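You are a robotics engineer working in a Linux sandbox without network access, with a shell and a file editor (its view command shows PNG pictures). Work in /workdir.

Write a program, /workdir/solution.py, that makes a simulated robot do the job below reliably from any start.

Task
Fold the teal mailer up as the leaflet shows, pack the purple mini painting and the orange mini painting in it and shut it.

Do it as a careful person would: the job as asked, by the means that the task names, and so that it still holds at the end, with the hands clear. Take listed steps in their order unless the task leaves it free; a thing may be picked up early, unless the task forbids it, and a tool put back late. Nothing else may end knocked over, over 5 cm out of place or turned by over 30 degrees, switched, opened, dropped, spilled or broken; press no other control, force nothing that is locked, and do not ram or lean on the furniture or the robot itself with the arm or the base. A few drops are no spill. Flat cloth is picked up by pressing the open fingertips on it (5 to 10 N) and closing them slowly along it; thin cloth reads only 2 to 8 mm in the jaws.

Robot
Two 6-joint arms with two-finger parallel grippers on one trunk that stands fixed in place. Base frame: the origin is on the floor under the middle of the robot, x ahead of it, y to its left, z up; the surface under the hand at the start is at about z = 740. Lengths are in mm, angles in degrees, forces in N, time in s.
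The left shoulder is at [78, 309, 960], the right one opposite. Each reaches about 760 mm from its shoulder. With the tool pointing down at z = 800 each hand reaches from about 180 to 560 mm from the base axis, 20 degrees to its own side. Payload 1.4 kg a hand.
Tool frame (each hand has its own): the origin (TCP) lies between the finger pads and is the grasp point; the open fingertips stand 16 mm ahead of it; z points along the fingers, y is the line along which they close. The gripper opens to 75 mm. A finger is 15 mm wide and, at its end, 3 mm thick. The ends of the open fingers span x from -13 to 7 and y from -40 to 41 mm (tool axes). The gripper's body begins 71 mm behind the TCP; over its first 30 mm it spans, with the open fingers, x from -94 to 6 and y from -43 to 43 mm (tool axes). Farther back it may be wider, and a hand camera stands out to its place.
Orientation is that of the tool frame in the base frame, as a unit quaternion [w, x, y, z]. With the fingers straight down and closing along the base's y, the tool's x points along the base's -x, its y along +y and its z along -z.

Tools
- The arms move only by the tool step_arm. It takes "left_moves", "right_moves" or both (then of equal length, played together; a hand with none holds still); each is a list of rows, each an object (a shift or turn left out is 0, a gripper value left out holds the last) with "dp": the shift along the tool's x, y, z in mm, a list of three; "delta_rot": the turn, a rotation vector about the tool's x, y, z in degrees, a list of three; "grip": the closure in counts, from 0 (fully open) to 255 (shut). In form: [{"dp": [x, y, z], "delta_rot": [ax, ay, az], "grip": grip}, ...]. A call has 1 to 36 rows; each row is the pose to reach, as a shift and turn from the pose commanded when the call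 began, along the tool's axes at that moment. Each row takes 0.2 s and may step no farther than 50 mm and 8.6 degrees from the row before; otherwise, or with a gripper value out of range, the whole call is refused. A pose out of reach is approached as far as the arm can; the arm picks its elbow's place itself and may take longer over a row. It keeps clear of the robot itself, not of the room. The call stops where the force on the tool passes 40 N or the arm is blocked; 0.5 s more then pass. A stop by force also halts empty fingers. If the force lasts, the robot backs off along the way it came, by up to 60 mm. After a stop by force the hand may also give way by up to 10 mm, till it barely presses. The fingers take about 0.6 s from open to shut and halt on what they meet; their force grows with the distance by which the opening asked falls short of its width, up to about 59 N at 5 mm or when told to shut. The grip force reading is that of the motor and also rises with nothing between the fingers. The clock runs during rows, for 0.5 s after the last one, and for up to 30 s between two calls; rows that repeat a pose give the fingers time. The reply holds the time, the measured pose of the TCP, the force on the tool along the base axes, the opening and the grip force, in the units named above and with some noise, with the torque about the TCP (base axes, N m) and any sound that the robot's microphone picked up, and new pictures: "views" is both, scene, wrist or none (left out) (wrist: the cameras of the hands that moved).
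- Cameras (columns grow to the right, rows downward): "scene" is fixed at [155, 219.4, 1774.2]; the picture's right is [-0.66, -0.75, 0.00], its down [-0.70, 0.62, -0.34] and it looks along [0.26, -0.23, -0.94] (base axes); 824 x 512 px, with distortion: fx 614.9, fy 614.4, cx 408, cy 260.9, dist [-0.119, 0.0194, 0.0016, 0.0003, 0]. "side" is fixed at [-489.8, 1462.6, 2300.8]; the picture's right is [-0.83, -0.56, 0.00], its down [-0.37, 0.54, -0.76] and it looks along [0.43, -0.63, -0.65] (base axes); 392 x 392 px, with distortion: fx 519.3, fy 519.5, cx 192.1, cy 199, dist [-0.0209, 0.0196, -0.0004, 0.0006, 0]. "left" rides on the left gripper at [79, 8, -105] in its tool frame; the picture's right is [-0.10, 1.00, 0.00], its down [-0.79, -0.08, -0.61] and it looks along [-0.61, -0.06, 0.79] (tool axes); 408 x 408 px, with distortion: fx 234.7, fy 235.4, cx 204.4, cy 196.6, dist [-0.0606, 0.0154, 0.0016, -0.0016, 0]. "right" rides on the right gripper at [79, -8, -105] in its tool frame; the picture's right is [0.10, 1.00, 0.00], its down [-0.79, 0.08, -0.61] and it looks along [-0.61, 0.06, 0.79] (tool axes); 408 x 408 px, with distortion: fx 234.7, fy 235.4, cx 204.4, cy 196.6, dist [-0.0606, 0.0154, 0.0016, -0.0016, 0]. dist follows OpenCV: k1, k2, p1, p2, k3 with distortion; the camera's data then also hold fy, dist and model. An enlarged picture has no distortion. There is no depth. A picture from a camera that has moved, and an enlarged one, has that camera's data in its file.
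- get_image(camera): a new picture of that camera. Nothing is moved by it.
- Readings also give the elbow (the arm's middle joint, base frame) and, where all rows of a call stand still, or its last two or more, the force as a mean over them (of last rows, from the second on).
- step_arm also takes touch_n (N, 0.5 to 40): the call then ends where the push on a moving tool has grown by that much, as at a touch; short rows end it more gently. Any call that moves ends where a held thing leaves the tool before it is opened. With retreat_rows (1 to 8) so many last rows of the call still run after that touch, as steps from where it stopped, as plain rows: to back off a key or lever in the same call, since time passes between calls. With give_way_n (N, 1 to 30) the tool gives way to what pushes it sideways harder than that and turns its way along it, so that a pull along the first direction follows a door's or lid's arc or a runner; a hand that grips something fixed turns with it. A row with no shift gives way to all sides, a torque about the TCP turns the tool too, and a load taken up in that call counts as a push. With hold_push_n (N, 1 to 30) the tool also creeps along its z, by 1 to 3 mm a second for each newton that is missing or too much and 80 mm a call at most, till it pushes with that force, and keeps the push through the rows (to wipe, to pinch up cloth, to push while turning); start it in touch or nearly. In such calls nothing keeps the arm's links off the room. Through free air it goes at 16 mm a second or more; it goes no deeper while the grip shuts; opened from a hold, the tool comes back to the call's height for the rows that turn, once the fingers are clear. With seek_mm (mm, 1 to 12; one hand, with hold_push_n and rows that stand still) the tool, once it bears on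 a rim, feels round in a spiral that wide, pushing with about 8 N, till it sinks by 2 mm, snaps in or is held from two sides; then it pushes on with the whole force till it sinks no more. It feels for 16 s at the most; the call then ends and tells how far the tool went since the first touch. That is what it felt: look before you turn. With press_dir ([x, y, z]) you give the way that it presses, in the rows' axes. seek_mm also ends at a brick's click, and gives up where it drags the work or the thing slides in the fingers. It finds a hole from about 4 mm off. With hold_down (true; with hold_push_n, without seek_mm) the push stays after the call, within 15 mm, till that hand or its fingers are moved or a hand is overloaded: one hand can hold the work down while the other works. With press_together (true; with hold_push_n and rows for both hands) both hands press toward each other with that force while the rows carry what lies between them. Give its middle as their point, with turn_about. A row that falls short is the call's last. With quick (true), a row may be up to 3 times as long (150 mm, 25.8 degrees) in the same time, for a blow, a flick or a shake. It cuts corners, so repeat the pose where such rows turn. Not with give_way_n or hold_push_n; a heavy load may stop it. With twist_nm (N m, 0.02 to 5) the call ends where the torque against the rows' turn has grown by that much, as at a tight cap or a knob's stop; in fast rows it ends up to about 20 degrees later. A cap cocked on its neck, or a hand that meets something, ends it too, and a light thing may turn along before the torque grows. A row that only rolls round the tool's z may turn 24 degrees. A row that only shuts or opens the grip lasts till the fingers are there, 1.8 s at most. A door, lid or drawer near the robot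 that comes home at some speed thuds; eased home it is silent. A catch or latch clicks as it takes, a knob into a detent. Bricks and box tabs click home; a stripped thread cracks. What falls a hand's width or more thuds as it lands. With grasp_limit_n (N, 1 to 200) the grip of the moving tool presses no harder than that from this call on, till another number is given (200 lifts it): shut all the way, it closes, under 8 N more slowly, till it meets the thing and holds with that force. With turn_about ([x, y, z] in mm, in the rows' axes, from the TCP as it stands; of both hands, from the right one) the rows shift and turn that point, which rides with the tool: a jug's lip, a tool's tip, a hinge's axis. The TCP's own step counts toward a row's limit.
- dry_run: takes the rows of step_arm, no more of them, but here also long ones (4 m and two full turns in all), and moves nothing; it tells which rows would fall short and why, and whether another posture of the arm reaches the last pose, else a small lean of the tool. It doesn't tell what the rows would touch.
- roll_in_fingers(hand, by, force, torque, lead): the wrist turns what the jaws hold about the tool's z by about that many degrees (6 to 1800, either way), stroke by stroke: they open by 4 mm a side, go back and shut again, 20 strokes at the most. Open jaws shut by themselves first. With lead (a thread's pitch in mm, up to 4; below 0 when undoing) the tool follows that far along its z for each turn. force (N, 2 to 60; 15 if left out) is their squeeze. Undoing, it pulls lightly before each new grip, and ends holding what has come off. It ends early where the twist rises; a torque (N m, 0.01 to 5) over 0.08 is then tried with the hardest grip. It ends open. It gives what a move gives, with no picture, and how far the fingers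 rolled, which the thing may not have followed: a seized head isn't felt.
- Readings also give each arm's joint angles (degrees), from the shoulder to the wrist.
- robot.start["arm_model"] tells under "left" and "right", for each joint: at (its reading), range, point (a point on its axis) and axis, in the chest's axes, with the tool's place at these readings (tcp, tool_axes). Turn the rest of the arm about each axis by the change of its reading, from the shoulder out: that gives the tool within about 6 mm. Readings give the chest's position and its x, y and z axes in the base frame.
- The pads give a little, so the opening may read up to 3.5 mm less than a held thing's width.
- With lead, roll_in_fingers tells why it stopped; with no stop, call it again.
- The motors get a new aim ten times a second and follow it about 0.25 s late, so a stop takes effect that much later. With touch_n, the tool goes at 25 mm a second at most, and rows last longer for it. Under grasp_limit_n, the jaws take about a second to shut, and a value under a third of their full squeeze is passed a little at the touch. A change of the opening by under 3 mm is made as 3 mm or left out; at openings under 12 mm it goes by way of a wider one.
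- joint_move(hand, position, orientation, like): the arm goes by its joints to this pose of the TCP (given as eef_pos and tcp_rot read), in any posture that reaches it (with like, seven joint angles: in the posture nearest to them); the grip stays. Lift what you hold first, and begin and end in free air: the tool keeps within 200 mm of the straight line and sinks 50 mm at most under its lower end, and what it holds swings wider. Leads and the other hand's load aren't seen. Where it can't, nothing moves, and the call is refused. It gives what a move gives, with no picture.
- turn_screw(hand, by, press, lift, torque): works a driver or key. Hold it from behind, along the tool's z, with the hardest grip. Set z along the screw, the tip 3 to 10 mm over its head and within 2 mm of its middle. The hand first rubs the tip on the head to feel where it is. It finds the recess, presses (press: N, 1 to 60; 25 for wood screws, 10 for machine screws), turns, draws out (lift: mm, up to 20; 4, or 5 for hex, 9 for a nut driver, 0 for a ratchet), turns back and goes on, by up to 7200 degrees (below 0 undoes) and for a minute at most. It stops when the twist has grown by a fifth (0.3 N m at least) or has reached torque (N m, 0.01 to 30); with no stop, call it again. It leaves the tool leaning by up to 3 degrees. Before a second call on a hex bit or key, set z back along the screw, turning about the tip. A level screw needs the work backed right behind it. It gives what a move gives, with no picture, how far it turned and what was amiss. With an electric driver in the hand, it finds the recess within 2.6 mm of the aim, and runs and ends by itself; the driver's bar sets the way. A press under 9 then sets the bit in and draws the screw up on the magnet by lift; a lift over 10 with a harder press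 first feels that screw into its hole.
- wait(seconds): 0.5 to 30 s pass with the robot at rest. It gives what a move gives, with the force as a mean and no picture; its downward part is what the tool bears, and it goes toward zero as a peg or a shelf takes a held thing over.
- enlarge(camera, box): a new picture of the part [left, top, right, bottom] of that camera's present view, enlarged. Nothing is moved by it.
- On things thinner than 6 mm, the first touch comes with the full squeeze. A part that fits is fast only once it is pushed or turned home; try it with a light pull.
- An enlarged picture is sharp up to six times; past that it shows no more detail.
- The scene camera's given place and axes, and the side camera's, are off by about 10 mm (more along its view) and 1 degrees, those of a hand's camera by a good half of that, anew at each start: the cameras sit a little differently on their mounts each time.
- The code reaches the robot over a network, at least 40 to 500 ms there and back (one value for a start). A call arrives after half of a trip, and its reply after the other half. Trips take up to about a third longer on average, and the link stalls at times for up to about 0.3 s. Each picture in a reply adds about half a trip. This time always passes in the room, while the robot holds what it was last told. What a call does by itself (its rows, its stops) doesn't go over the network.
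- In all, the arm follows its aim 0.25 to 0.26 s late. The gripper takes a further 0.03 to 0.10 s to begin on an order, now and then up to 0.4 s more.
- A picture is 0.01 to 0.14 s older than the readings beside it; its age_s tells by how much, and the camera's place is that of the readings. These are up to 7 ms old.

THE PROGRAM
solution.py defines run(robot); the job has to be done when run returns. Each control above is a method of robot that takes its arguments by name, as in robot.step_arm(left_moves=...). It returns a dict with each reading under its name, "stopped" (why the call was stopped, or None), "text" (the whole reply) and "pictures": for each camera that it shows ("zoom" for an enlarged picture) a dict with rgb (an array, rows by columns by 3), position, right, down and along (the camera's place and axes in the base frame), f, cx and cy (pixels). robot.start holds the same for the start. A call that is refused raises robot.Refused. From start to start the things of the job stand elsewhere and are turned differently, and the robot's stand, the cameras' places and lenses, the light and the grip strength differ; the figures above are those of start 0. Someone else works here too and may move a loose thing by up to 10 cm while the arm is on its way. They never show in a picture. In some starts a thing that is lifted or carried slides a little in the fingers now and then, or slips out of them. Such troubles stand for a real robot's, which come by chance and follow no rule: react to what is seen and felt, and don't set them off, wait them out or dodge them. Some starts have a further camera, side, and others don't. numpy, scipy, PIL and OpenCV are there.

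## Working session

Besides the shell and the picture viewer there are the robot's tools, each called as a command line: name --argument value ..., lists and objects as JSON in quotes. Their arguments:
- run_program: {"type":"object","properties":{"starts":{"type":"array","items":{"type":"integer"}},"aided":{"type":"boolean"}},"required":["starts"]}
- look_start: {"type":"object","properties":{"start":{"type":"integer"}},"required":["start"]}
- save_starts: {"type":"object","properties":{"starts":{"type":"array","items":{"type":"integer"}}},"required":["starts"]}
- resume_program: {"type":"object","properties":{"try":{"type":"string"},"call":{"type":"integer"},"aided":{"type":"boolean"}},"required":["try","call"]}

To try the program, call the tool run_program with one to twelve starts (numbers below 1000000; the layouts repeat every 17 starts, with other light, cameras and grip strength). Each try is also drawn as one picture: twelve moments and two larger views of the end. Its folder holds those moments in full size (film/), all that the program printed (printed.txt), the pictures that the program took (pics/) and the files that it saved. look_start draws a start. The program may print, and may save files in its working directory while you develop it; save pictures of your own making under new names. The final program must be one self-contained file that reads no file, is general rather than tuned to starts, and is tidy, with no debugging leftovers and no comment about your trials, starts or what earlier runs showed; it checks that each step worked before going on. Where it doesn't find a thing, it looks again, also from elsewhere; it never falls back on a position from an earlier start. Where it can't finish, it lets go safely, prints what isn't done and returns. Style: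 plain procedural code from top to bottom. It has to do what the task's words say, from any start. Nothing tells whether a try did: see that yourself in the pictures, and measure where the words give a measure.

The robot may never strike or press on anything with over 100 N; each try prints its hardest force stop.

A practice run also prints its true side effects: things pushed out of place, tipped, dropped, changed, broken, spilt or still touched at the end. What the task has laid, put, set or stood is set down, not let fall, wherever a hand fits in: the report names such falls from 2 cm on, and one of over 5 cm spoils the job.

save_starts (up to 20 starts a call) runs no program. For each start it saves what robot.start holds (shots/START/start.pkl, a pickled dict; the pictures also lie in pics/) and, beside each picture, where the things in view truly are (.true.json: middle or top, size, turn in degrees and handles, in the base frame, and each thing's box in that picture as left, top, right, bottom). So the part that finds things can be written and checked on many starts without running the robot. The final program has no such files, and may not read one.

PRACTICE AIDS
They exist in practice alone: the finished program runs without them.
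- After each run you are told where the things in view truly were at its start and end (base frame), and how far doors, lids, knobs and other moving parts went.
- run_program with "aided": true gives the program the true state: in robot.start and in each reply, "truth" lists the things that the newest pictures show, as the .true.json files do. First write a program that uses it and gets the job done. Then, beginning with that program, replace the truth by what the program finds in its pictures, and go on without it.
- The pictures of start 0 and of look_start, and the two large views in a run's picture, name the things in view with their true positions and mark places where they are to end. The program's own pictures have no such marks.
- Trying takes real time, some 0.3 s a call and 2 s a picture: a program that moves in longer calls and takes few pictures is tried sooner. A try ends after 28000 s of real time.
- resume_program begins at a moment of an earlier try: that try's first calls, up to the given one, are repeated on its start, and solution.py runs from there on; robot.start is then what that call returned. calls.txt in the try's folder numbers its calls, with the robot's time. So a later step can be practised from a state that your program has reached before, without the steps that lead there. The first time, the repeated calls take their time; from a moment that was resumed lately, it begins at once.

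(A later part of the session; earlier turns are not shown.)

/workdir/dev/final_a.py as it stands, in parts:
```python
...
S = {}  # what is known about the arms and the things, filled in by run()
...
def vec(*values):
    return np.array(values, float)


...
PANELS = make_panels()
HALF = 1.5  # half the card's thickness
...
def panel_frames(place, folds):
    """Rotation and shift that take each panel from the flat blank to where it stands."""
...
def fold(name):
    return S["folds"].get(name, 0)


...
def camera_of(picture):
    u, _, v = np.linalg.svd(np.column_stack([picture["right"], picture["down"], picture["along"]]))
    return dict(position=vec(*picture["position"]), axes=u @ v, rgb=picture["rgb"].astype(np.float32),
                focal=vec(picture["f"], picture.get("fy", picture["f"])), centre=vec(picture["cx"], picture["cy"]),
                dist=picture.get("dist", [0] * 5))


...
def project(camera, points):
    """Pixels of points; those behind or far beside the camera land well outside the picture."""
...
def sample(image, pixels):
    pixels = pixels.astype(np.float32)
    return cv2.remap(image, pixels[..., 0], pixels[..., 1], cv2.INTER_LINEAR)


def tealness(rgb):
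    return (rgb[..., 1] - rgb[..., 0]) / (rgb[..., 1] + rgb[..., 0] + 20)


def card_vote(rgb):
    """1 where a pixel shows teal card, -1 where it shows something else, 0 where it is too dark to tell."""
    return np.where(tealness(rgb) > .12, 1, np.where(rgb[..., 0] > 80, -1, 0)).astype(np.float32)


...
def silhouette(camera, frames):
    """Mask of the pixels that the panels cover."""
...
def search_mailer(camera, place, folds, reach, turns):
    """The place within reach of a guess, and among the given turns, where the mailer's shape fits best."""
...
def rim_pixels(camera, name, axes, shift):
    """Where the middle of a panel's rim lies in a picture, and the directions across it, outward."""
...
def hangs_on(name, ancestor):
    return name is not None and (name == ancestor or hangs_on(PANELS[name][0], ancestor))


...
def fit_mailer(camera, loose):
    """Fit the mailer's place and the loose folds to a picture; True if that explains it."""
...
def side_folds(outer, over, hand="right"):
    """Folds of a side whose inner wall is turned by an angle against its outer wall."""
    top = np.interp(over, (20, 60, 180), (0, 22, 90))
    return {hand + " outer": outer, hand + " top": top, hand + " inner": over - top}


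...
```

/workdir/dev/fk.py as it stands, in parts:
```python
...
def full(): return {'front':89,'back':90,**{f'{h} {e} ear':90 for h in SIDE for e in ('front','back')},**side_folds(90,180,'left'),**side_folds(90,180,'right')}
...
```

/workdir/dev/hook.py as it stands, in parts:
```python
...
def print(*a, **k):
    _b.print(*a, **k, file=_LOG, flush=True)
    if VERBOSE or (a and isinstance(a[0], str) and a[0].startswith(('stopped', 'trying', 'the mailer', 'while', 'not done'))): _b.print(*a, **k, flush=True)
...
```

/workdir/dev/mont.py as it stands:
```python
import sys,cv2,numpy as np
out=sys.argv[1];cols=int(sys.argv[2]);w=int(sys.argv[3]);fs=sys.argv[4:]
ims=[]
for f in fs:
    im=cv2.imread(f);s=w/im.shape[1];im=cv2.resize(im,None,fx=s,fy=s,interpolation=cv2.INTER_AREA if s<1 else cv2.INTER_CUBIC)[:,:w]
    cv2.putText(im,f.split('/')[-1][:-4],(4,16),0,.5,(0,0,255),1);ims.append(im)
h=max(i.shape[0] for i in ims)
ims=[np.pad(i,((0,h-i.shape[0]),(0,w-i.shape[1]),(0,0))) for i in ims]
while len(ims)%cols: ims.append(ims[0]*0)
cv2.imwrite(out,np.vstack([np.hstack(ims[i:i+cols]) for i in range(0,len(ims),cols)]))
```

```bash
cd /workdir; sed -n 1476,1503p solution.py; sed -n 1561,1686p solution.py; grep -n "clicks" solution.py
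```

```text
def side_folds(outer, over, hand="right"):
    """Folds of a side whose inner wall is turned by an angle against its outer wall."""
    top = np.interp(over, (20, 60, 180), (0, 22, 90))
    return {hand + " outer": outer, hand + " top": top, hand + " inner": over - top}


def straddling(hand, lean, tilt):
    """Orientation that closes across a side wall, the wrist leaning outward and tilted toward the front."""
    wrist = sided(hand, sin(lean) * cos(tilt), -sin(tilt), cos(lean) * cos(tilt))
    return tool_axes(-wrist, SIDE[hand] * sided(hand, cos(lean), 0, -sin(lean)))


def side_roller(hand, backing=96):
    """The upper fingertip lifts a side and turns it over; the lower one then backs the outer wall, at X = backing."""
    def pusher(angle, force=0.0):
        outer, over = (np.interp(angle, (0, 20, 42, 68, 94, 120, 146, 166, 271), values) for values in (
            (0, 0, 12, 30, 50, 70, 88, 91, 91), (0, 20, 30, 38, 44, 50, 58, 75, 180)))
        x, y = np.interp(angle, (120, 166, 271), (198, 191, 202)), np.interp(angle, (42, 120, 200, 260), (0, -15, -15, -10))
        upper, push = behind("right inner", side_folds(outer, over), x, y, force)
        upper[2] = max(upper[2], 2)
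        lean = np.interp(angle, (20, 94, 146, 166, 190, 213, 236, 259), (53, 58, 54, 45, 31, 20, 10, 0))
        axes = straddling(hand, lean, np.interp(angle, (42, 146, 180), (8, 30, 33)))
        width = min(np.interp(angle, (68, 120), (SHUT, 58)), (backing - upper[0]) / cos(lean) - 3 if angle > 146 else OPEN)
        tip = vec(2, -SIDE[hand] * (width / 2 + 1.5), 16)
        return way(at(0, 0, 0) + sided(hand, *upper), axes, width, sided(hand, *push), tip)

    return pusher

def locked(hand):
    return hand in S["locked"]


def right_walls():
    """Set the end walls upright again, after folding their ears has leant them outward."""
    hand, grasp = front_grip(["left"], [S["place"]])
    if hand != "left":
        raise Trouble("the left hand can't reach the front wall")
    park("right")
    clamp("left", grasp, 45)
    turn, hinge = rot(along(-1, 0, 0) * (90 - np.clip(fold("front"), 76, 87))), at(0, -56.5, HALF)
    move({"left": [way(hinge + turn @ (grasp["point"] - hinge), turn @ grasp["axes"], SHUT, -8 * UP)]})
    S["folds"]["front"] = 88
    travel("right", back_pusher(50, out=50))
    move({"right": [back_pusher(50), back_pusher(75, .4), back_pusher(98, .8)]}, step=9, dwell=3)
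    move({"right": [back_pusher(76), back_pusher(76, out=60)]}, step=12)
    let_go("left")
    S["folds"].update(front=81, back=81)


def lid_holder(hand, back, width, press=0.0, tipped=0.0):
    """A waypoint that holds the lid by an upper corner, the box tipped toward this hand."""
    turn, edge = rot(np.cross(UP, sided(hand, 1, 0, 0)) * tipped), at(0, 0, 0) + sided(hand, 88, 0, 0)
    folds = {"back": min(back, 90), "lid": max(back - 90, 0)}
    level = on_panel("lid", folds, 60, 208, 20, width, -press * UP, hand)
    return dict(level, point=edge + turn @ (level["point"] - edge), axes=turn @ level["axes"])


def hold_lid(hand):
    """Hold the box by its lid, leaning back so far that a side can pass the lid's wing."""
    clamp(hand, lid_holder(hand, fold("back"), 50), 85, 30)
    move({hand: [lid_holder(hand, 86, SHUT, 3)]}, step=5)
    S["folds"]["back"] = 86


def side_grip(hand, x, lean, width, press=0.0):
    """A waypoint with a rolled side between the jaws, low down."""
    return way(at(0, 0, 0) + sided(hand, x, -8, 21), straddling(hand, lean, 33), width, -press * UP)


def seat_tabs(hand):
    """Squeeze a rolled side and rock it: outward that lifts its tabs over the base, inward it drives them into their slots."""
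    clicks = S["clicks"]
    move({hand: [side_grip(hand, 79, 0, 20), side_grip(hand, 81, 4, 12)]}, turn=2, grasp_limit_n=25)
    for lean, force in ((8, 25), (13, 32), (17, 40)):
        move({hand: [side_grip(hand, 83, lean, SHUT)]}, turn=2, dwell=3, grasp_limit_n=force)
        move({hand: [side_grip(hand, 85, -3, SHUT)]}, turn=2, dwell=1)
        if opening(hand) < 11:
            break
    for _ in range(3):
        for lean in (-15, -22):
            if S["clicks"] < clicks + 2:
                move({hand: [side_grip(hand, 83 - .35 * lean, lean, SHUT, 9)]}, turn=2, dwell=2, grasp_limit_n=40)
        if S["clicks"] >= clicks + 2:
            break
        move({hand: [side_grip(hand, 86, -12, 18, 2), side_grip(hand, 85, -6, 15), side_grip(hand, 85, 0, 12)]}, turn=2)
        move({hand: [side_grip(hand, 85, 0, SHUT)]}, dwell=3)
    move({hand: [side_grip(hand, 85, 0, SHUT)]}, turn=3, dwell=1)


def press_side(hand):
    """Let go of a side and press on its top, which sets its tabs deeper."""
    wall = true_tip(hand)
    top = way(wall + sided(hand, 0, -10, TABLE + 67 - wall[2]), straddling(hand, 0, 26), SHUT)
    force = next((force for force in (19, 16, 13) if margin(hand, dict(top, push=-force * UP)) > .5), 10)
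    open_up(hand, 24)
    move({hand: [dict(raised(top, 14), width=24)]}, step=10)
    move({hand: [raised(top, 6)]}, dwell=2)
    settle(hand)
    move({hand: [top, dict(top, push=-5 * UP)]}, step=3, dwell=1)
    if true_tip(hand)[2] > TABLE + 60:
        move({hand: [dict(top, push=-force * UP)]}, dwell=2)
    let_up(hand)


def raise_side(hand):
    """Tip the box by its lid to get a finger under a side, and lift that till its inner wall has passed the wing."""
    holder, roller = OTHER[hand], side_roller(hand)

    def low(x, z):
        return dict(roller(0), point=at(0, 0, 0) + sided(hand, x, 0, z))

    travel(hand, low(240, 40))
    hold_lid(holder)
    move({hand: [low(238, 6)], holder: [lid_holder(holder, 86, SHUT, 0, 7)]}, step=8, turn=2)
    settle(hand)
    move({hand: [low(203, 5)]}, step=6)
    move({hand: [roller(34, .5)], holder: [lid_holder(holder, 86, SHUT, 1)]}, step=5, turn=2)
    move({holder: [lid_holder(holder, 86, SHUT, 6)]})
    S["folds"].update(side_folds(15, 20, hand))
    sweep(hand, roller, np.linspace(46, 152, 10), most=6, slack=0)


def roll_side(hand):
    """Raise a side, roll its inner wall over the ears and lock its tabs in the base, from whatever state it is in."""
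    holder, clicks = OTHER[hand], S["clicks"]
    rolled, sprung = fold(hand + " outer") > 75, fold(hand + " inner") > 45
    roller = side_roller(hand, 91 if sprung else 96)
    if rolled or sprung:
        entry = side_grip(hand, 76, 0, 40) if rolled else roller(152)
        travel(hand, dict(entry, point=entry["point"] + sided(hand, *((0, -10, 65) if rolled else (55, 0, -15)))))
        hold_lid(holder)
        move({hand: [entry], holder: [lid_holder(holder, 86, SHUT, 6)]}, step=6)
    else:
        raise_side(hand)
    move({holder: [lid_holder(holder, 90 if locked(holder) else 94, SHUT, 6)]}, step=5)
    if not rolled:
        sweep(hand, roller, np.linspace(164, 200, 4), most=5, slack=0)
        S["folds"].update(side_folds(50, 107, hand))
        sweep(hand, roller, np.linspace(212, 259, 5), most=5, slack=0)
    try:
        seat_tabs(hand)
        press_side(hand)
    finally:
        if S["clicks"] > clicks:
            S["locked"].add(hand)
            S["folds"].update(side_folds(90, 180, hand), front=88, back=90)
    let_go(holder, 85)


# ---------------------------------------------------------------- packing

OVER_WALLS = 100  # height of the fingertips that carry a painting into the box


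228:    """Use one of the robot's controls, keeping its readings and counting the clicks that it heard."""
235:    S["clicks"] += "".join(re.findall("heard:.*", reply["text"])).count("click")
1604:    clicks = S["clicks"]
1613:            if S["clicks"] < clicks + 2:
1615:        if S["clicks"] >= clicks + 2:
1657:    holder, clicks = OTHER[hand], S["clicks"]
1676:        if S["clicks"] > clicks:
1824:    S.update({"robot": robot, "reply": robot.start, "clicks": 0, "folds": {}, "locked": set(), "packed": [],
```

```bash
cd /workdir; awk '{printf "%s:%s%s ", $1, $2, ($4=="step_arm"?"":"["$4"]")}' runs/105_start108/calls.txt | tr ' ' '\n' | sed -n 395,640p | tr '\n' ' '; echo; ls runs/105_start108/pics | grep png | tr '\n' ' ' | cut -c900-2400; ls runs/105_start108/film
```

```text
395:783.4 396:784.7 397:793.6[wait] 398:797.5 399:799.0 400:802.3 401:803.6 402:808.5 403:811.7 404:812.1[get_image] 405:815.2 406:815.5[get_image] 407:818.6 408:820.5 409:824.0 410:827.2 411:828.2 412:829.3 413:831.0 414:832.5 415:834.6 416:835.0[get_image] 417:838.7 418:840.0 419:841.0 420:842.1 421:843.2 422:847.3 423:852.4 424:855.3 425:857.1 426:858.6 427:860.3 428:862.0 429:863.6 430:865.3 431:866.9 432:868.6 433:870.5 434:872.2 435:873.9 436:882.7[wait] 437:886.5 438:888.2 439:891.9 440:893.2 441:895.9 442:900.4 443:900.8[get_image] 444:903.2 445:903.5[get_image] 446:908.6 447:909.9 448:910.9 449:912.0 450:913.2 451:917.3 452:923.8 453:925.3 454:926.8 455:928.2 456:929.7 457:931.1 458:932.6 459:934.1 460:935.5 461:937.0 462:938.6 463:943.4[wait] 464:947.5 465:948.9 466:952.9 467:954.1 468:955.6 469:957.2 470:958.6 471:960.1 472:961.5 473:963.1 474:964.6 475:966.1 476:967.6 477:972.5[wait] 478:975.2 479:976.5 480:980.1 481:981.4 482:984.8 483:992.3 484:994.6 485:995.0[get_image] 486:1000.9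 487:1005.1 488:1005.5[get_image] 489:1010.0 490:1011.3 491:1012.4 492:1013.5 493:1014.5 494:1018.6 495:1025.0 496:1026.6 497:1028.1 498:1029.5 499:1031.1 500:1032.7 501:1034.2 502:1035.7 503:1037.1 504:1038.6 505:1040.1 506:1044.9[wait] 507:1049.2 508:1050.5 509:1054.5 510:1055.8 511:1057.2 512:1058.8 513:1060.3 514:1061.6 515:1063.1 516:1064.5 517:1066.0 518:1067.6 519:1069.1 520:1070.5 521:1075.4[wait] 522:1078.0 523:1079.3 524:1083.0 525:1084.3 526:1087.0 527:1094.8 528:1097.1 529:1097.5[get_image] 530:1103.3 531:1107.4 532:1107.8[get_image] 533:1113.2 534:1117.7 535:1119.5 536:1123.2 537:1125.2 538:1130.4 539:1135.5 540:1138.3 541:1140.5 542:1142.1 543:1143.6 544:1147.7 545:1153.5 546:1153.9[get_image] 547:1159.7 548:1164.5 549:1167.1 550:1170.3 551:1172.1 552:1174.0 553:1175.0 554:1176.1 555:1177.2 556:1179.3 557:1181.3 558:1183.0 559:1184.5 560:1186.1 561:1187.6 562:1189.1 563:1190.5 564:1192.0 565:1193.5 566:1194.9 567:1196.4 568:1197.7 569:1199.3 570:1200.6 571:1201.8 572:1203.1 573:1204.5 574:1205.7 575:1207.0 576:1208.8 577:1210.1 578:1211.5 579:1212.6 580:1214.5 581:1216.4 582:1219.2 583:1221.7 584:1224.1 585:1225.2 586:1226.8 587:1228.9 588:1230.3 589:1231.6 590:1232.7 591:1233.8 592:1236.1 593:1239.4 594:1243.1 595:1244.4 596:1246.2 597:1247.9 598:1249.7 599:1255.0 600:1258.9 601:1259.3[get_image] 602:1267.0 603:1272.3 604:1274.8 605:1278.1 606:1279.6 607:1282.7 608:1284.4 609:1285.8 610:1287.0 611:1288.3 612:1289.6 613:1290.9 614:1292.2 615:1293.4 616:1294.7 617:1296.0 618:1297.7 619:1299.5 620:1301.8 621:1304.3 622:1306.5 623:1309.4 624:1310.5 625:1312.1 626:1314.0 627:1316.9 628:1318.9 629:1321.9 630:1323.0 631:1325.1 632:1327.0 633:1329.9 634:1331.9 635:1334.9 636:1336.0 637:1337.9 638:1340.1 639:1341.4 640:1343.1 
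3_scene.png 1467_right.png 1513_right.png 1524_left.png 153_right.png 154_scene.png 1569_right.png 1570_scene.png 157_right.png 183_right.png 184_scene.png 187_right.png 215_right.png 218_right.png 245_right.png 248_right.png 272_right.png 274_right.png 276_right.png 295_right.png 314_right.png 348_right.png 350_right.png 361_right.png 363_right.png 384_right.png 386_right.png 406_right.png 452_right.png 454_right.png 465_right.png 493_right.png 495_right.png 537_right.png 540_left.png 583_left.png 586_right.png 601_right.png 658_right.png 714_right.png 715_scene.png 759_right.png 771_left.png 813_right.png 814_scene.png 863_right.png 904_right.png 916_left.png 959_right.png 
00_0s.png
01_92s.png
02_175s.png
03_401s.png
04_700s.png
05_957s.png
06_1453s.png
07_1881s.png
08_2272s.png
09_2655s.png
10_2979s.png
11_3429s.png
```

```bash
cd /workdir/dev; P=../runs/105_start108/pics; python3 mont.py /tmp/m108.png 4 340 $P/586_right.png $P/601_right.png $P/658_right.png $P/714_right.png $P/759_right.png $P/771_left.png $P/813_right.png $P/863_right.png; cat mk.py; cat x0.py; grep -n "heard\|NOTE\|DBG" src/20_arm.py | head -20; ls ../runs/101_start74 2>/dev/null; ls ../runs | tail -42 | tr '\n' ' '
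```

```text
"""mk.py exp.py [run:checkpoint]"""
import sys,glob,pickle,os
os.chdir('/workdir/dev')
src=''.join(open(f).read() for f in sorted(glob.glob('src/*.py')))
if len(sys.argv)>1:
    res='None'
    if len(sys.argv)>2:
        n,name=sys.argv[2].split(':');d=glob.glob('/workdir/runs/%s*'%n.zfill(3))[0];c=pickle.load(open(d+'/ck.pkl','rb'))[name];res=repr(c);print('resume',os.path.basename(d),'call',c[0])
    src+='\nRESUME='+res+'\n'+open('hook.py').read().replace('WD_SECONDS',os.environ.get('WD','2400'))+open(sys.argv[1]).read()
else:
    import re
    src=re.sub(r'(?m)^ *(DBG|DBG2|rep|truth|SEEN|NOTE)\(.*\)\n','',src)
    src=re.sub(r'\n+(# -{20,} )',r'\n\n\n\1',src)
compile(src,'solution.py','exec');open('../solution.py','w').write(src)

153:    """Use one of the robot's controls, keeping its readings and counting the clicks that it heard."""
160:    S["clicks"] += "".join(re.findall("heard:.*", reply["text"])).count("click")
373:        NOTE('  LACK', hand, round(lack), round(legs[0][0]), round(legs[1][0]), __import__('sys')._getframe(1).f_code.co_name)
calls.txt
ck.pkl
film
film.png
loc001.pkl
loc002.pkl
loc003.pkl
loc004.pkl
loc005.pkl
loc006.pkl
loc007.pkl
loc008.pkl
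loc009.pkl
loc010.pkl
loc011.pkl
loc012.pkl
loc013.pkl
loc014.pkl
loc015.pkl
loc016.pkl
loc017.pkl
loc018.pkl
loc019.pkl
loc020.pkl
loc021.pkl
loc022.pkl
loc023.pkl
loc024.pkl
loc025.pkl
loc026.pkl
loc027.pkl
loc028.pkl
loc029.pkl
loc030.pkl
loc031.pkl
loc032.pkl
loc033.pkl
loc034.pkl
loc035.pkl
loc036.pkl
loc037.pkl
loc038.pkl
loc039.pkl
loc040.pkl
loc041.pkl
loc042.pkl
loc043.pkl
loc044.pkl
loc045.pkl
loc046.pkl
loc047.pkl
loc048.pkl
loc049.pkl
loc050.pkl
loc051.pkl
loc052.pkl
log.txt
pics
printed.txt
solution.py
098_start54 099_start58 099_start59 099_start61 099_start63 099_start64 099_start65 099_start66 099_start67 099_start68 099_start69 100_start69 101_start70 101_start71 101_start72 101_start73 101_start74 101_start77 101_start79 101_start84 102_start69 103_start69 104_start100 104_start101 104_start102 104_start103 104_start109 104_start110 104_start112 104_start114 104_start115 104_start116 105_start104 105_start105 105_start106 105_start107 105_start108 105_start111 105_start113 105_start117 105_start118 105_start119 
```

View /tmp/m108.png

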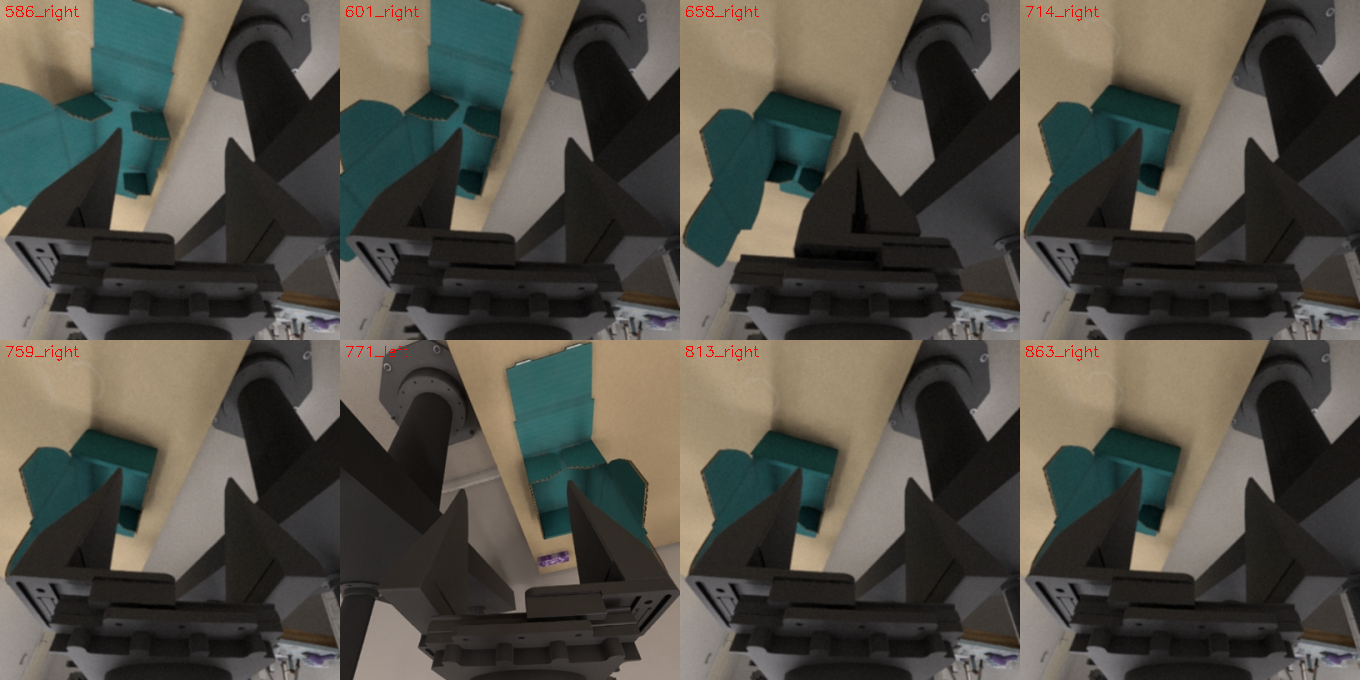

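```bash
cd /workdir; sed -n 497,620p solution.py | grep -v '^$'; sed -n 684,746p solution.py | grep -v '^$'; sed -n 866,931p solution.py | grep -v '^$'
```

```text
def mirrored(half):
    """Outline from its right half."""
    return half + [(-x, y) for x, y in half[::-1] if x]
def make_panels():
    """For each panel: its parent, a point of its crease, the way it extends, and its flat outline."""
    panels = {
        "base": (None, (0, 0), (0, 0), mirrored([(88.2, -56.5), (88.2, 56.5)])),
        "front": ("base", (0, -56.5), (0, -1), mirrored(
            [(0, -108.5), (5.5, -109.9), (9.5, -113.9), (10.9, -119.3), (85.8, -119.3), (85.8, -56.5)])),
        "back": ("base", (0, 56.5), (0, 1), mirrored([(85.8, 56.5), (85.8, 119.4)])),
        "lid": ("back", (0, 119.4), (0, 1), mirrored([(77.8, 119.4), (77.8, 228.6)])),
        "flap": ("lid", (0, 228.6), (0, 1), mirrored(
            [(72.5, 228.6), (72.5, 262), (70.8, 270.6), (66, 278), (58.9, 282.7), (50.2, 284.3)])),
    }
    ear = [(85, 59.8), (133.6, 59.8), (137.6, 63.8), (137.6, 101.4), (112.3, 115.4), (85, 117.2)]
    for hand in SIDE:
        s = -SIDE[hand]
        sided = {
            "front ear": ("front", 85, [(x, -y) for x, y in ear]),
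            "back ear": ("back", 85, ear),
            "outer": ("base", 88.2, [(88.2, -57.9), (151.7, -57.9), (151.7, 57.9), (88.2, 57.9)]),
            "top": (hand + " outer", 151.2, [(151.7, -53.7), (158, -53.7), (158, 53.7), (151.7, 53.7)]),
            "inner": (hand + " top", 158, [(158, -53.7), (219.4, -50.8), (219.4, -40), (222.5, -38.3), (222.5, -20.3),
                                           (219.4, -18.5), (219.4, 18.5), (222.5, 20.3), (222.5, 38.3), (219.4, 40),
                                           (219.4, 50.8), (158, 53.7)]),
            "wing": ("lid", 77.3, [(77.8, 122.1), (85.9, 123.3), (95, 126.9), (104.1, 133.5), (113, 142.1),
                                   (122, 153.7), (130.9, 167.4), (130.9, 202.5), (77.8, 221.2)]),
        }
        for name, (parent, crease, outline) in sided.items():
            panels[hand + " " + name] = (parent, (s * crease, 0), (s, 0), [(s * x, y) for x, y in outline])
    return panels
PANELS = make_panels()
HALF = 1.5  # half the card's thickness
def edge_samples(outline):
    """Points along an outline in the card's middle plane, and their outward normals."""
    corners = vec(*outline)
    following = np.roll(corners, -1, 0)
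    sense = np.sign((corners[:, 0] * following[:, 1] - corners[:, 1] * following[:, 0]).sum())
    points, normals = [], []
    for a, b in zip(corners, following):
        length = np.linalg.norm(b - a)
        for along in np.linspace(2, length - 2, int(length / 4)) if length > 6 else []:
            points.append([*(a + (b - a) * along / length), HALF])
            normals.append(sense * vec(b[1] - a[1], a[0] - b[0], 0) / length)
    return vec(*points), vec(*normals)
EDGES = {name: edge_samples(panel[3]) for name, panel in PANELS.items()}
def panel_frames(place, folds):
    """Rotation and shift that take each panel from the flat blank to where it stands."""
    frames = {}
    for name, (parent, crease, outward, _) in PANELS.items():
        if parent is None:
            frames[name] = rot([0, 0, place[2]]), vec(place[0], place[1], TABLE)
            continue
        turn = rot(np.cross(vec(*outward, 0), UP) * folds.get(name, 0))
        pivot = vec(*crease, HALF)
        axes, shift = frames[parent]
        frames[name] = axes @ turn, shift + axes @ (pivot - turn @ pivot)
    return frames
def fold(name):
    return S["folds"].get(name, 0)
def mailer_points():
    """Points all over the panels as they are known to stand."""
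    clouds = [np.zeros((1, 3))]
    for name, (axes, shift) in panel_frames(S["place"], S["folds"]).items() if S["folds"] else ():
        rim = EDGES[name][0]
        clouds += [(rim + (rim.mean(0) - rim) * part) @ axes.T + shift for part in (0, .25, .5, .75)]
    return np.vstack(clouds)
def at(x, y, z):
    """A point of the mailer's frame in the base frame."""
    return vec(S["place"][0], S["place"][1], TABLE) + along(x, y, z)
def along(x, y, z):
    """A direction of the mailer's frame in the base frame."""
    return rot([0, 0, S["place"][2]]) @ vec(x, y, z)
# ---------------------------------------------------------------- seeing
def camera_of(picture):
    u, _, v = np.linalg.svd(np.column_stack([picture["right"], picture["down"], picture["along"]]))
    return dict(position=vec(*picture["position"]), axes=u @ v, rgb=picture["rgb"].astype(np.float32),
                focal=vec(picture["f"], picture.get("fy", picture["f"])), centre=vec(picture["cx"], picture["cy"]),
                dist=picture.get("dist", [0] * 5))
def shifted(camera, change):
    """The camera turned about and shifted along its own axes."""
    return dict(camera, axes=camera["axes"] @ rot(change[:3]), position=camera["position"] + camera["axes"] @ change[3:])
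def mounted(camera, hand, zero, mount):
    """A hand's camera where it truly is, given the joints' zero offsets and the mount's error."""
    tcp, axes = arm_pose(hand, camera["joints"] + zero)[:2]
    position, turn = camera["in_tool"]
    return shifted(dict(camera, position=tcp + axes @ position, axes=axes @ turn), mount)
def photo(name):
    """A new picture with the best known place of its camera."""
    camera = camera_of(S["robot"].get_image(camera=name)["pictures"][name])
    if name == "scene":
        return shifted(camera, S["scene error"])
    tcp, axes = read_pose(name)
    camera.update(joints=read_joints(name), in_tool=(axes.T @ (camera["position"] - tcp), axes.T @ camera["axes"]))
    return mounted(camera, name, S[name]["zero"], S[name]["mount"])
def rim_pixels(camera, name, axes, shift):
    """Where the middle of a panel's rim lies in a picture, and the directions across it, outward."""
    points, normals = EDGES[name]
    middle, onward, outward = (project(camera, flat @ axes.T + shift)
                               for flat in (points, points + np.cross(UP, normals), points + normals))
    across = (onward - middle)[:, ::-1] * (1, -1)
    across /= np.linalg.norm(across, axis=1)[:, None] + 1e-9
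    return middle, across * np.sign(((outward - middle) * across).sum(1))[:, None]
def match_outline(camera, place, folds, reach):
    """Find the mailer's rim against its background within reach pixels of where the model has it."""
    frames = panel_frames(place, folds)
    mask = silhouette(camera, frames)
    offsets = np.arange(-reach - 6, reach + 6.1, .5)
    matches, expected = {}, 0
    for name, (axes, shift) in frames.items():
        middle, across = rim_pixels(camera, name, axes, shift)
        upper = project(camera, (EDGES[name][0] + UP) @ axes.T + shift)
        points = EDGES[name][0] + np.sign(((upper - middle) * across).sum(1))[:, None] * HALF * UP
        pixels = project(camera, points @ axes.T + shift)
        rim = (sample(mask, (pixels + 2 * across)[None])[0] < 60) & (sample(mask, (pixels - 2 * across)[None])[0] > 200)
        if not rim.any():
            continue
        points, pixels, across = points[rim], pixels[rim], across[rim]
        rgb = sample(camera["rgb"], pixels[:, None] + across[:, None] * offsets[None, :, None])
        teal, red = tealness(rgb), rgb[..., 0]
        plausible = (np.maximum(teal[:, :-24], teal[:, 6:-18]) > .12) & (teal[:, 18:-6] < .02) & (red[:, 18:-6] > 70)
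        rise = red[:, 14:-10] - red[:, 10:-14]
        peak = np.clip(np.where(plausible, rise, 0).argmax(1), 1, rise.shape[1] - 2)
        row = np.arange(len(peak))
        before, top, after = (rise[row, peak + k] for k in (-1, 0, 1))
        found = offsets[12 + peak] + np.clip(.25 * (before - after) / np.minimum(before - 2 * top + after, -1e-3), -.3, .3)
        good = plausible[row, peak] & (top > 15)
        expected += len(points)
        if good.any():
            matches[name] = points[good], (pixels + across * found[:, None])[good], across[good]
    return matches, expected
def misfit(camera, place, folds, matches):
    """Distance in pixels of each matched rim point from the model."""
    frames = panel_frames(place, folds)
    points = np.vstack([m[0] @ frames[name][0].T + frames[name][1] for name, m in matches.items()])
    found, across = (np.vstack([m[k] for m in matches.values()]) for k in (1, 2))
    return ((project(camera, points) - found) * across).sum(1)
def fit_outline(model, values, weights, reaches=(24, 14, 8, 4, 3)):
    """Adjust values till model(values) = (camera, place, folds) fits the picture.
    Returns the values, the matches, and the number and share of rim points that agree.
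    """
    prior = vec(*values)
    for reach in reaches:
        matches, expected = match_outline(*model(values), reach)
        if sum(len(m[0]) for m in matches.values()) < 15:
            return prior, {}, 0, 0
        values = least_squares(lambda v: np.r_[misfit(*model(v), matches), (v - prior) * weights], values,
                               loss="cauchy", f_scale=reach / 5, x_scale=1.0, max_nfev=12).x
    agree = (abs(misfit(*model(values), matches)) < 1).sum()
    return values, matches, agree, agree / expected
def hangs_on(name, ancestor):
    return name is not None and (name == ancestor or hangs_on(PANELS[name][0], ancestor))
def scan_fold(camera, name):
    """The angle of a fold at which the teal faces that it moves end where the picture's teal ends."""
    teal, votes = np.clip(tealness(camera["rgb"]) / .25, 0, 1), card_vote(camera["rgb"])
    def score(angle):
        frames = panel_frames(S["place"], dict(S["folds"], **{name: angle}))
        total = .02 * votes[silhouette(camera, frames) > 0].sum() - .03 * abs(angle - fold(name))
        for part, (axes, shift) in frames.items():
            if hangs_on(part, name):
                facing = np.sign((camera["position"] - shift) @ axes[:, 2])
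                pixels, across = rim_pixels(camera, part, axes, shift + facing * HALF * axes[:, 2])
                total += (sample(teal, (pixels - 1.5 * across)[None]) - sample(teal, (pixels + 1.5 * across)[None])).sum()
        return total
    return float(max(range(-6, 111), key=score))
def fit_mailer(camera, loose):
    """Fit the mailer's place and the loose folds to a picture; True if that explains it."""
    def model(v):
        return camera, v[:3], dict(S["folds"], **dict(zip(loose, v[3:])))
    before = S["place"], dict(S["folds"])
    values = np.r_[S["place"], [fold(name) for name in loose]]
    values, _, agree, share = fit_outline(model, values, np.r_[.1, .1, .2, np.full(len(loose), .05)])
    S["place"] = values[:3]
    if loose and agree >= 40:
        for name in loose:
            S["folds"][name] = scan_fold(camera, name)
        S["place"], _, agree, share = fit_outline(lambda v: (camera, v, S["folds"]), S["place"], vec(.1, .1, .2), (6, 3))
    if agree < 40 or share < .3:
        S["place"], S["folds"] = before
        return False
    return True
def shows_card(camera, points):
    """Whether a camera sees teal card at most of the given points of the mailer's frame."""
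    pixels = project(camera, vec(*(at(*point) for point in points)))
    return card_vote(sample(camera["rgb"], pixels[None])).mean() > 0
def locate(hand, loose=()):
    """Bring the mailer's place up to date from a hand's camera, looking from elsewhere if need be."""
    near = photo(hand)
    if fit_mailer(near, loose):
        return
    last, cameras = S["place"], (near, photo("scene"))
    for reach, turns in ((120, range(-40, 41, 5)), (250, range(-78, 79, 6))):
        for camera in cameras:
            S["place"] = search_mailer(camera, last, S["folds"], reach, turns)[1]
            if fit_mailer(camera, loose):
                return
    S["place"] = last
    raise Trouble("the mailer was not found")
# ---------------------------------------------------------------- the paintings
PAINTING = vec(102, 51, 18)
CORNERS = vec(*[(x, y, z) for x in (-.5, .5) for y in (-.5, .5) for z in (0, 1)]) * PAINTING
```

```bash
cd /workdir/dev; cat hook.py; grep -n "def locate" -A22 src/40_vision.py; grep -h -i "outer" ../runs/101_start7*/log.txt ../runs/099_start*/log.txt | grep -i "locate\|fit\|seen" | head -8 | cut -c1-300
```

```text
# ======== DEV HOOK
import pickle as _pk, os as _os, threading as _th, time as _time
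np.set_printoptions(precision=1, suppress=True, linewidth=200)
TRUTH = {}
def _note(r):
    for t in (r.get('truth') or []): TRUTH[t['name'].replace('teal mailer ', '')] = dict(t, seen=r.get('clock'))
class Spy:
    def __init__(s, r): s.r = r; s.start = r.start; s.Refused = r.Refused; s.n = 0; _note(r.start)
    def __getattr__(s, k):
        def f(**a):
            r = getattr(s.r, k)(**a); s.n += 1; _note(r)
            for l in r['text'].split('\n'):
                if k in ('step_arm','wait') and not l.startswith(('left_', 'right_', 'chest', 'clock', 'truth')) and 'joints allow' not in l and 'stops so far' not in l and l.strip(): print('  >>', l[:160])
            for h in SIDE:
                F = np.linalg.norm(r.get(h + '_contact_force', 0))
                if F > 30 and k == 'step_arm' and abs(F - s.__dict__.get(h, 0)) > 2: print('  FORCE', h, round(F), np.array(r[h + '_contact_force']), 't%.0f' % r['clock']); s.__dict__[h] = F
            return r
        return f
def loc(p): return rot([0, 0, -S['place'][2]]) @ (p - at(0, 0, 0))
def truth(tag=''):
    ab = lambda n: ''.join(w[0] for w in n.split()).upper() + ('p' if n.endswith('top') else '')
    m = TRUTH.get('teal mailer')
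    if m: print(f"  T{S['reply']['clock']:.0f} {tag} box", m['centre'], m['yaw'], m.get('tilt'), ' '.join(f"{ab(n)}={t['now']:.0f}" for n, t in sorted(TRUTH.items()) if abs(t.get('now', 0)) > 3.4))
def peek(tag='', w=100, p=None):
    c = shifted(S['cam0'], S['scene error']); u, v = project(c, at(0, 20, 40) if p is None else p); H, W = S['cam0']['rgb'].shape[:2]; wx = w * W / H
    S['robot'].enlarge(camera='scene', box=[int(max(0, u - wx)), int(max(0, v - w)), int(min(W, u + wx)), int(min(H, v + w))]); truth(tag)
def rep(*hs):
    print(f"   t{S['reply']['clock']:.0f}", *[f"{h[0]} {loc(true_tip(h))} e{loc(true_tip(h)) - loc(here(h)['point'])} o{opening(h):.1f}/{S['reply'][h+'_grip_force']:.1f}" for h in hs])
_CK = {}
def ck(name):
    _CK[name] = (S['robot'].n + S.get('n0', 0), _pk.dumps({k: ({a: b for a, b in v.items() if a not in ('pictures', 'arm_model', 'truth')} if k == 'reply' else v) for k, v in S.items() if k != 'robot'}))
    _pk.dump(_CK, open('ck.pkl', 'wb')); print('== ck', name, _CK[name][0], 't%.0f' % S['reply']['clock'])
def _bark(): print('WATCHDOG', flush=True); _os._exit(1)
_t = _th.Timer(WD_SECONDS, _bark); _t.daemon = True; _t.start()
_begin = begin
def begin(robot):
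    robot = Spy(robot)
    if RESUME:
        n, blob = RESUME; S.update(_pk.loads(blob)); S['robot'] = robot; S['n0'] = n; S.setdefault('packed', ['purple', 'orange'][:max(0, S.get('done', 0) - 10)]); S.setdefault('locked', {h for h in SIDE if h + ' outer' in S['folds']})
    else:
        _begin(robot); c = camera_of(robot.start['pictures']['scene']); c['rgb'] = np.zeros(c['rgb'].shape[:2] + (0,)); S['cam0'] = c
    return robot
dev_start = begin
def DBG(tag, *hs):
    if hs: rep(*hs)
    peek(tag)
def tipzoom(h, tip, w=34, tag=''):
    s = SIDE[h]; d = vec(*tip) - vec(79, 8 * s, -105)
    rt = vec(-.1 * s, 1, 0); dn = vec(-.79, -.08 * s, -.61); al = vec(-.61, -.06 * s, .79)
    u = 204 + 235 * d @ rt / (d @ al); v = 197 + 235 * d @ dn / (d @ al)
    S['robot'].enlarge(camera=h, box=[int(max(0,u - w)), int(max(0,v - w)), int(min(408,u + w)), int(min(408,v + w))]); rep(h)
    if tag: truth(tag)
def dry(h, p, R):
    p0, R0 = S[h]['command']
    return S['robot'].dry_run(**{h + '_moves': [dict(dp=(R0.T @ (p - p0)).tolist(), delta_rot=rotvec(R0.T @ R).tolist())]})['text']
_ZN=[0]
def ZOOM(h, w=100, tip=None):
    s = SIDE[h]; d = vec(2,0,16) - vec(79, 8 * s, -105)
    rt = vec(-.1 * s, 1, 0); dn = vec(-.79, -.08 * s, -.61); al = vec(-.61, -.06 * s, .79)
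    u = 204 + 235 * d @ rt / (d @ al); v = 197 + 235 * d @ dn / (d @ al)
    r = S['robot'].enlarge(camera=h, box=[int(max(0,u - w)), int(max(0,v - w)), int(min(408,u + w)), int(min(408,v + w))])
    pic = r['pictures']['zoom']; c = camera_of(pic); tcp, axes = read_pose(h)
    c.update(joints=read_joints(h), in_tool=(axes.T @ (c["position"] - tcp), axes.T @ c["axes"])); c = mounted(c, h, S[h]['zero'], S[h]['mount'])
    im = np.ascontiguousarray(pic['rgb'][..., ::-1]); L = lambda P, col: cv2.polylines(im, [np.int32(np.clip(project(c, P), -2000, 2000) * 8)], True, col, 1, cv2.LINE_AA, 3)
    for n, (R, t) in panel_frames(S['place'], S['folds']).items():
        k = vec(*PANELS[n][3]); L(np.c_[k, np.full(len(k), 3)] @ R.T + t, (0, 0, 255))
    p, R = true_pose(h); o = opening(h) / 2
    for g in (-1, 1): L(vec((7, g * o, 16), (7, g * (o + 3), 16), (-3, g * (o + 3), 16), (-3, g * o, 16)) @ R.T + p, (0, 255, 255))
    _ZN[0] += 1; cv2.imwrite('z%02d.png' % _ZN[0], im); rep(h)
def DBG2(angle, force, h):
    e = loc(true_tip(h)) - loc(here(h)['point']); print(f"[{angle:.0f}:F{force:.1f} e{e[0]:.0f},{e[1]:.0f},{e[2]:.0f}]", end='')

import sys as _sys, builtins as _b
_LOG = open('log.txt', 'w')
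def print(*a, **k):
    _b.print(*a, **k, file=_LOG, flush=True)
    if VERBOSE or (a and isinstance(a[0], str) and a[0].startswith(('stopped', 'trying', 'the mailer', 'while', 'not done'))): _b.print(*a, **k, flush=True)
def NOTE(*a): print(*a)
def SEEN(loose):
    print('  see', S['place'], {n: round(S['folds'][n]) for n in loose}); truth('seen')
def SKIP(i): return i <= S.get('done', -1) or i > LAST
def DONE(i):
    S['done'] = i; ck('s%d' % i); print('=====', STEPS[i][0], 'real %.0f' % (_time.time() - _T0), 'cpu %.0f' % _time.process_time(), S.get('table') if i == 0 else '')
def _wrap(i, step):
    def f(*a):
        if SKIP(i): return
        step(*a); DONE(i)
    return f
STEPS = [(e[0], _wrap(i, e[1]), *e[2:]) for i, e in enumerate(STEPS)]
_T0 = _time.time(); VERBOSE = False; LAST = 99

_locate = locate; _photo = photo; _DUMP = []
def photo(name):
    c = _photo(name); S['lastcam'] = None; _LAST[name] = c; return c
_LAST = {}
def locate(hand, loose=()):
    before = S['place'].copy(), dict(S['folds'])
    try: _locate(hand, loose)
    finally:
        c = _LAST[hand]; _DUMP.append(dict(cam=dict(c, rgb=c['rgb'].astype(np.uint8)), before=before, after=(S['place'].copy(), dict(S['folds'])), loose=loose, t=S['reply']['clock'], hand=hand,
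            truth={n: t.get('now', t.get('centre')) for n, t in TRUTH.items()}))
        _pk.dump(_DUMP[-1], open('loc%03d.pkl' % len(_DUMP), 'wb'))
323:def locate(hand, loose=()):
324-    """Bring the mailer's place up to date from a hand's camera, looking from elsewhere if need be."""
325-    near = photo(hand)
326-    if fit_mailer(near, loose):
327-        return
328-    last, cameras = S["place"], (near, photo("scene"))
329-    for reach, turns in ((120, range(-40, 41, 5)), (250, range(-78, 79, 6))):
330-        for camera in cameras:
331-            S["place"] = search_mailer(camera, last, S["folds"], reach, turns)[1]
332-            if fit_mailer(camera, loose):
333-                return
334-    S["place"] = last
335-    raise Trouble("the mailer was not found")
336-
337-
338-# ---------------------------------------------------------------- the paintings
339-
340-PAINTING = vec(102, 51, 18)
341-CORNERS = vec(*[(x, y, z) for x in (-.5, .5) for y in (-.5, .5) for z in (0, 1)]) * PAINTING
342-
343-
344-def paint_mask(rgb, colour):
345-    red, green, blue = np.moveaxis(cv2.GaussianBlur(rgb, (0, 0), .7) + 8, -1, 0)
```

```bash
cd /workdir/dev; cat > /tmp/o658.py <<'EOF'
import sys, json, numpy as np, cv2, glob, pickle
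sys.path.insert(0,'/workdir/dev')
import final_a as F
from final_a import *
from PIL import Image
np.set_printoptions(precision=1,suppress=True,linewidth=200)
def load(p):
    j=json.load(open(p+'.json')); j['rgb']=np.array(Image.open(p+'.png').convert('RGB')); return camera_of(j)
def scores(camera,name):
    teal, votes = np.clip(tealness(camera["rgb"]) / .25, 0, 1), card_vote(camera["rgb"])
    out=[]
    for angle in range(-6,111):
        frames = panel_frames(S["place"], dict(S["folds"], **{name: angle}))
        a = .02 * votes[silhouette(camera, frames) > 0].sum(); b=0
        for part, (axes, shift) in frames.items():
            if hangs_on(part, name):
                facing = np.sign((camera["position"] - shift) @ axes[:, 2])
                pixels, across = rim_pixels(camera, part, axes, shift + facing * HALF * axes[:, 2])
                b += (sample(teal, (pixels - 1.5 * across)[None]) - sample(teal, (pixels + 1.5 * across)[None])).sum()
        out.append((angle,a,b))
    return np.array(out)
def draw(camera,fn):
    im=np.ascontiguousarray(camera['rgb'].astype(np.uint8)[...,::-1]); im=cv2.resize(im,None,fx=3,fy=3,interpolation=cv2.INTER_CUBIC)
    for n,(R,t) in panel_frames(S['place'],S['folds']).items():
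        k=vec(*PANELS[n][3]); P=np.c_[k,np.full(len(k),1.5)]@R.T+t
        cv2.polylines(im,[np.int32((project(camera,P)*3+1)*8)],True,(0,0,255),1,cv2.LINE_AA,3)
    cv2.imwrite(fn,im[250:900,:750])
if __name__=='__main__':
    P='/workdir/runs/105_start108/pics/'
    c=load(P+'658_right')
    base={'front':88,'back':90,'right front ear':90,'right back ear':90,'left front ear':90,'left back ear':90,**side_folds(90,180,'right')}
    S['folds']=dict(base); S['place']=vec(370,20,-90)
    S['place']=search_mailer(c,S['place'],S['folds'],60,range(-20,21,5))[1]; print('search',S['place'])
    p0=S['place'].copy()
    print(fit_mailer(c,['right outer']),S['place'],fold('right outer')); draw(c,'/tmp/d658.png')
    p0=S['place'].copy()
    s=scores(c,'right outer'); s[:,1]-=s[:,1].max(); print(s[::5].T)
    rng=np.random.default_rng(0); res=[]
    for k in range(30):
        S['folds']=dict(base); d=rng.normal(0,1,3)*(10,10,4); S['place']=p0+d
        ok=fit_mailer(c,['right outer']); res.append((ok,fold('right outer')))
        if not ok or fold('right outer')<80: print(d,ok,S['place']-p0,fold('right outer'))
    print(res)
EOF
python3 /tmp/o658.py
```

```text
search [395.  50. -90.]
False [395.  50. -90.] 90
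[[ -6.   -1.    4.    9.   14.   19.   24.   29.   34.   39.   44.   49.   54.   59.   64.   69.   74.   79.   84.   89.   94.   99.  104.  109. ]
 [-62.4 -59.  -54.8 -49.9 -44.1 -37.  -29.5 -21.8 -13.2  -5.2  -3.   -2.3  -4.2  -4.8  -4.7  -4.5  -4.   -3.1  -2.2  -1.3  -0.3  -0.1   0.   -0.1]
 [ -0.9  -1.   -0.9  -0.7  -0.3  -0.1   0.3   0.9   1.4  10.6  19.2   0.9   5.7   7.1   7.4   7.4   8.3  10.5  11.4  11.3   7.2   5.1   5.2   7. ]]
[ 1.3 -1.3  2.6] False [ 1.3 -1.3  2.6] 90
[ 1.  -5.4  1.4] False [ 1.  -5.4  1.4] 90
[13.   9.5 -2.8] False [13.   9.5 -2.8] 90
[-12.7  -6.2   0.2] False [-12.7  -6.2   0.2] 90
[-23.3  -2.2  -5. ] False [-23.3  -2.2  -5. ] 90
[-7.3 -5.4 -1.3] False [-7.3 -5.4 -1.3] 90
[ 4.1 10.4 -0.5] False [ 4.1 10.4 -0.5] 90
[13.7 -6.7  1.4] False [13.7 -6.7  1.4] 90
[-9.2 -4.6  0.9] False [-9.2 -4.6  0.9] 90
[-6.5 -1.3  3.1] False [-6.5 -1.3  3.1] 90
[ 14.9 -12.6   6.1] False [ 14.9 -12.6   6.1] 90
[13.5  7.8  1.1] False [13.5  7.8  1.1] 90
[-3.1 14.6  7.8] False [-3.1 14.6  7.8] 90
[-12.1  -0.    2.6] False [-12.1  -0.    2.6] 90
[-12.9   4.    1.7] False [-12.9   4.    1.7] 90
[  7.  -11.8  -2.6] False [  7.  -11.8  -2.6] 90
[-5.   3.3 -1. ] False [-5.   3.3 -1. ] 90
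[15.8 13.2  2.5] False [15.8 13.2  2.5] 90
[-22.    0.5   2.7] False [-22.    0.5   2.7] 90
[10.  -6.2  7.3] False [10.  -6.2  7.3] 90
[-13.2  -6.6   3.7] False [-13.2  -6.6   3.7] 90
[ 0.5 20.   0.8] False [ 0.5 20.   0.8] 90
[12.9 -7.5  6.8] False [12.9 -7.5  6.8] 90
[(False, 90), (False, 90), (False, 90), (False, 90), (False, 90), (False, 90), (False, 90), (False, 90), (True, 90.0), (False, 90), (True, 91.0), (True, 90.0), (False, 90), (False, 90), (False, 90), (False, 90), (True, 90.0), (False, 90), (False, 90), (False, 90), (True, 91.0), (False, 90), (False, 90), (False, 90), (False, 90), (False, 90), (False, 90), (True, 91.0), (True, 90.0), (False, 90)]
```

```bash
cd /workdir/dev; cat > /tmp/st.py <<'EOF'
import glob,pickle,numpy as np
np.set_printoptions(precision=1,suppress=True,linewidth=200)
rows=[]
for f in sorted(glob.glob('/workdir/runs/*/loc*.pkl')):
    n=int(f.split('/')[-2][:3])
    if n<85: continue
    try: d=pickle.load(open(f,'rb'))
    except Exception: continue
    for name in d['loose']:
        if name.endswith('outer'):
            rows.append((f.split('runs/')[1],name,d['before'][1].get(name),d['after'][1].get(name),d['truth'].get(name+' wall'),d['truth'].get(name.split()[0]+' inner wall'),d['after'][0]-d['before'][0]))
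print(len(rows))
for r in rows:
    if r[4] is None or abs(r[3]-r[4])>6 or r[2]!=90 or r[4]<85: print(*r)
print(np.array([r[3] for r in rows]))
print(np.abs(np.array([r[6] for r in rows])).max(0))
EOF
python3 /tmp/st.py
```

```text
47
095_start26/loc001.pkl right outer 50 48.0 50.3 63.6 [-11.7   1.    1.3]
095_start26/loc003.pkl right outer 50 48.0 50.6 66.9 [24.5 13.8  6.6]
095_start26/loc005.pkl right outer 48.0 48.0 50.5 66.9 [ 0.2 -2.  -0.2]
095_start26/loc006.pkl right outer 50 48.0 50.6 70.7 [21.   8.8  6.4]
095_start26/loc008.pkl right outer 48.0 48.0 50.5 70.3 [-0.2 -2.5  0.1]
095_start26/loc009.pkl right outer 50 48.0 50.9 70.8 [13.6  1.4  6.6]
095_start26/loc011.pkl right outer 48.0 48.0 50.7 69.9 [2.  0.2 0. ]
095_start26/loc013.pkl right outer 50 43.0 45.1 66.0 [12.7  4.6  5.8]
097_start26/loc001.pkl right outer 50 48.0 50.3 63.6 [-11.5   1.5   1.2]
099_start58/loc029.pkl right outer 90 98.0 89.6 92.1 [-1.2  4.7  0.6]
099_start58/loc031.pkl left outer 90 110.0 89.6 88.3 [ 3.2 -5.1  0. ]
099_start59/loc033.pkl right outer 90 110.0 89.6 86.6 [0.4 4.6 0.8]
099_start59/loc035.pkl left outer 90 98.0 89.6 90.0 [ 0.  -5.4  0. ]
099_start61/loc029.pkl right outer 90 96.0 89.5 92.0 [-0.9  2.8  0.4]
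099_start61/loc031.pkl left outer 90 96.0 89.6 90.3 [ 3.8 -4.6  0.1]
099_start64/loc027.pkl right outer 90 110.0 89.6 87.5 [2.8 5.2 0.7]
099_start65/loc027.pkl right outer 90 110.0 89.6 89.8 [5.2 3.2 0.6]
099_start66/loc025.pkl right outer 90 100.0 89.6 92.6 [-1.   2.7  0.6]
099_start66/loc028.pkl left outer 90 98.0 89.6 85.7 [ 1.2 -2.7 -0.1]
099_start68/loc029.pkl left outer 90 96.0 89.6 91.0 [ 1.2 -4.5 -0.5]
099_start69/loc029.pkl right outer 90 97.0 89.5 91.5 [1.3 6.  0.3]
101_start72/loc033.pkl right outer 90 110.0 89.6 89.8 [3.1 4.  1.1]
101_start79/loc027.pkl left outer 90 96.0 89.6 86.5 [ 2.8 -3.5 -0. ]
[ 89.  91.  48.  48.  48.  48.  48.  48.  48.  43.  48.  98. 110. 110.  98.  96.  96.  90.  93. 110.  92. 110.  91. 100.  98.  92.  94.  93.  96.  97.  92.  93.  91.  91.  93. 110.  92.  94.  92.
  94.  92.  92.  91.  95.  96.  95.  91.]
[24.5 13.8  6.6]
```

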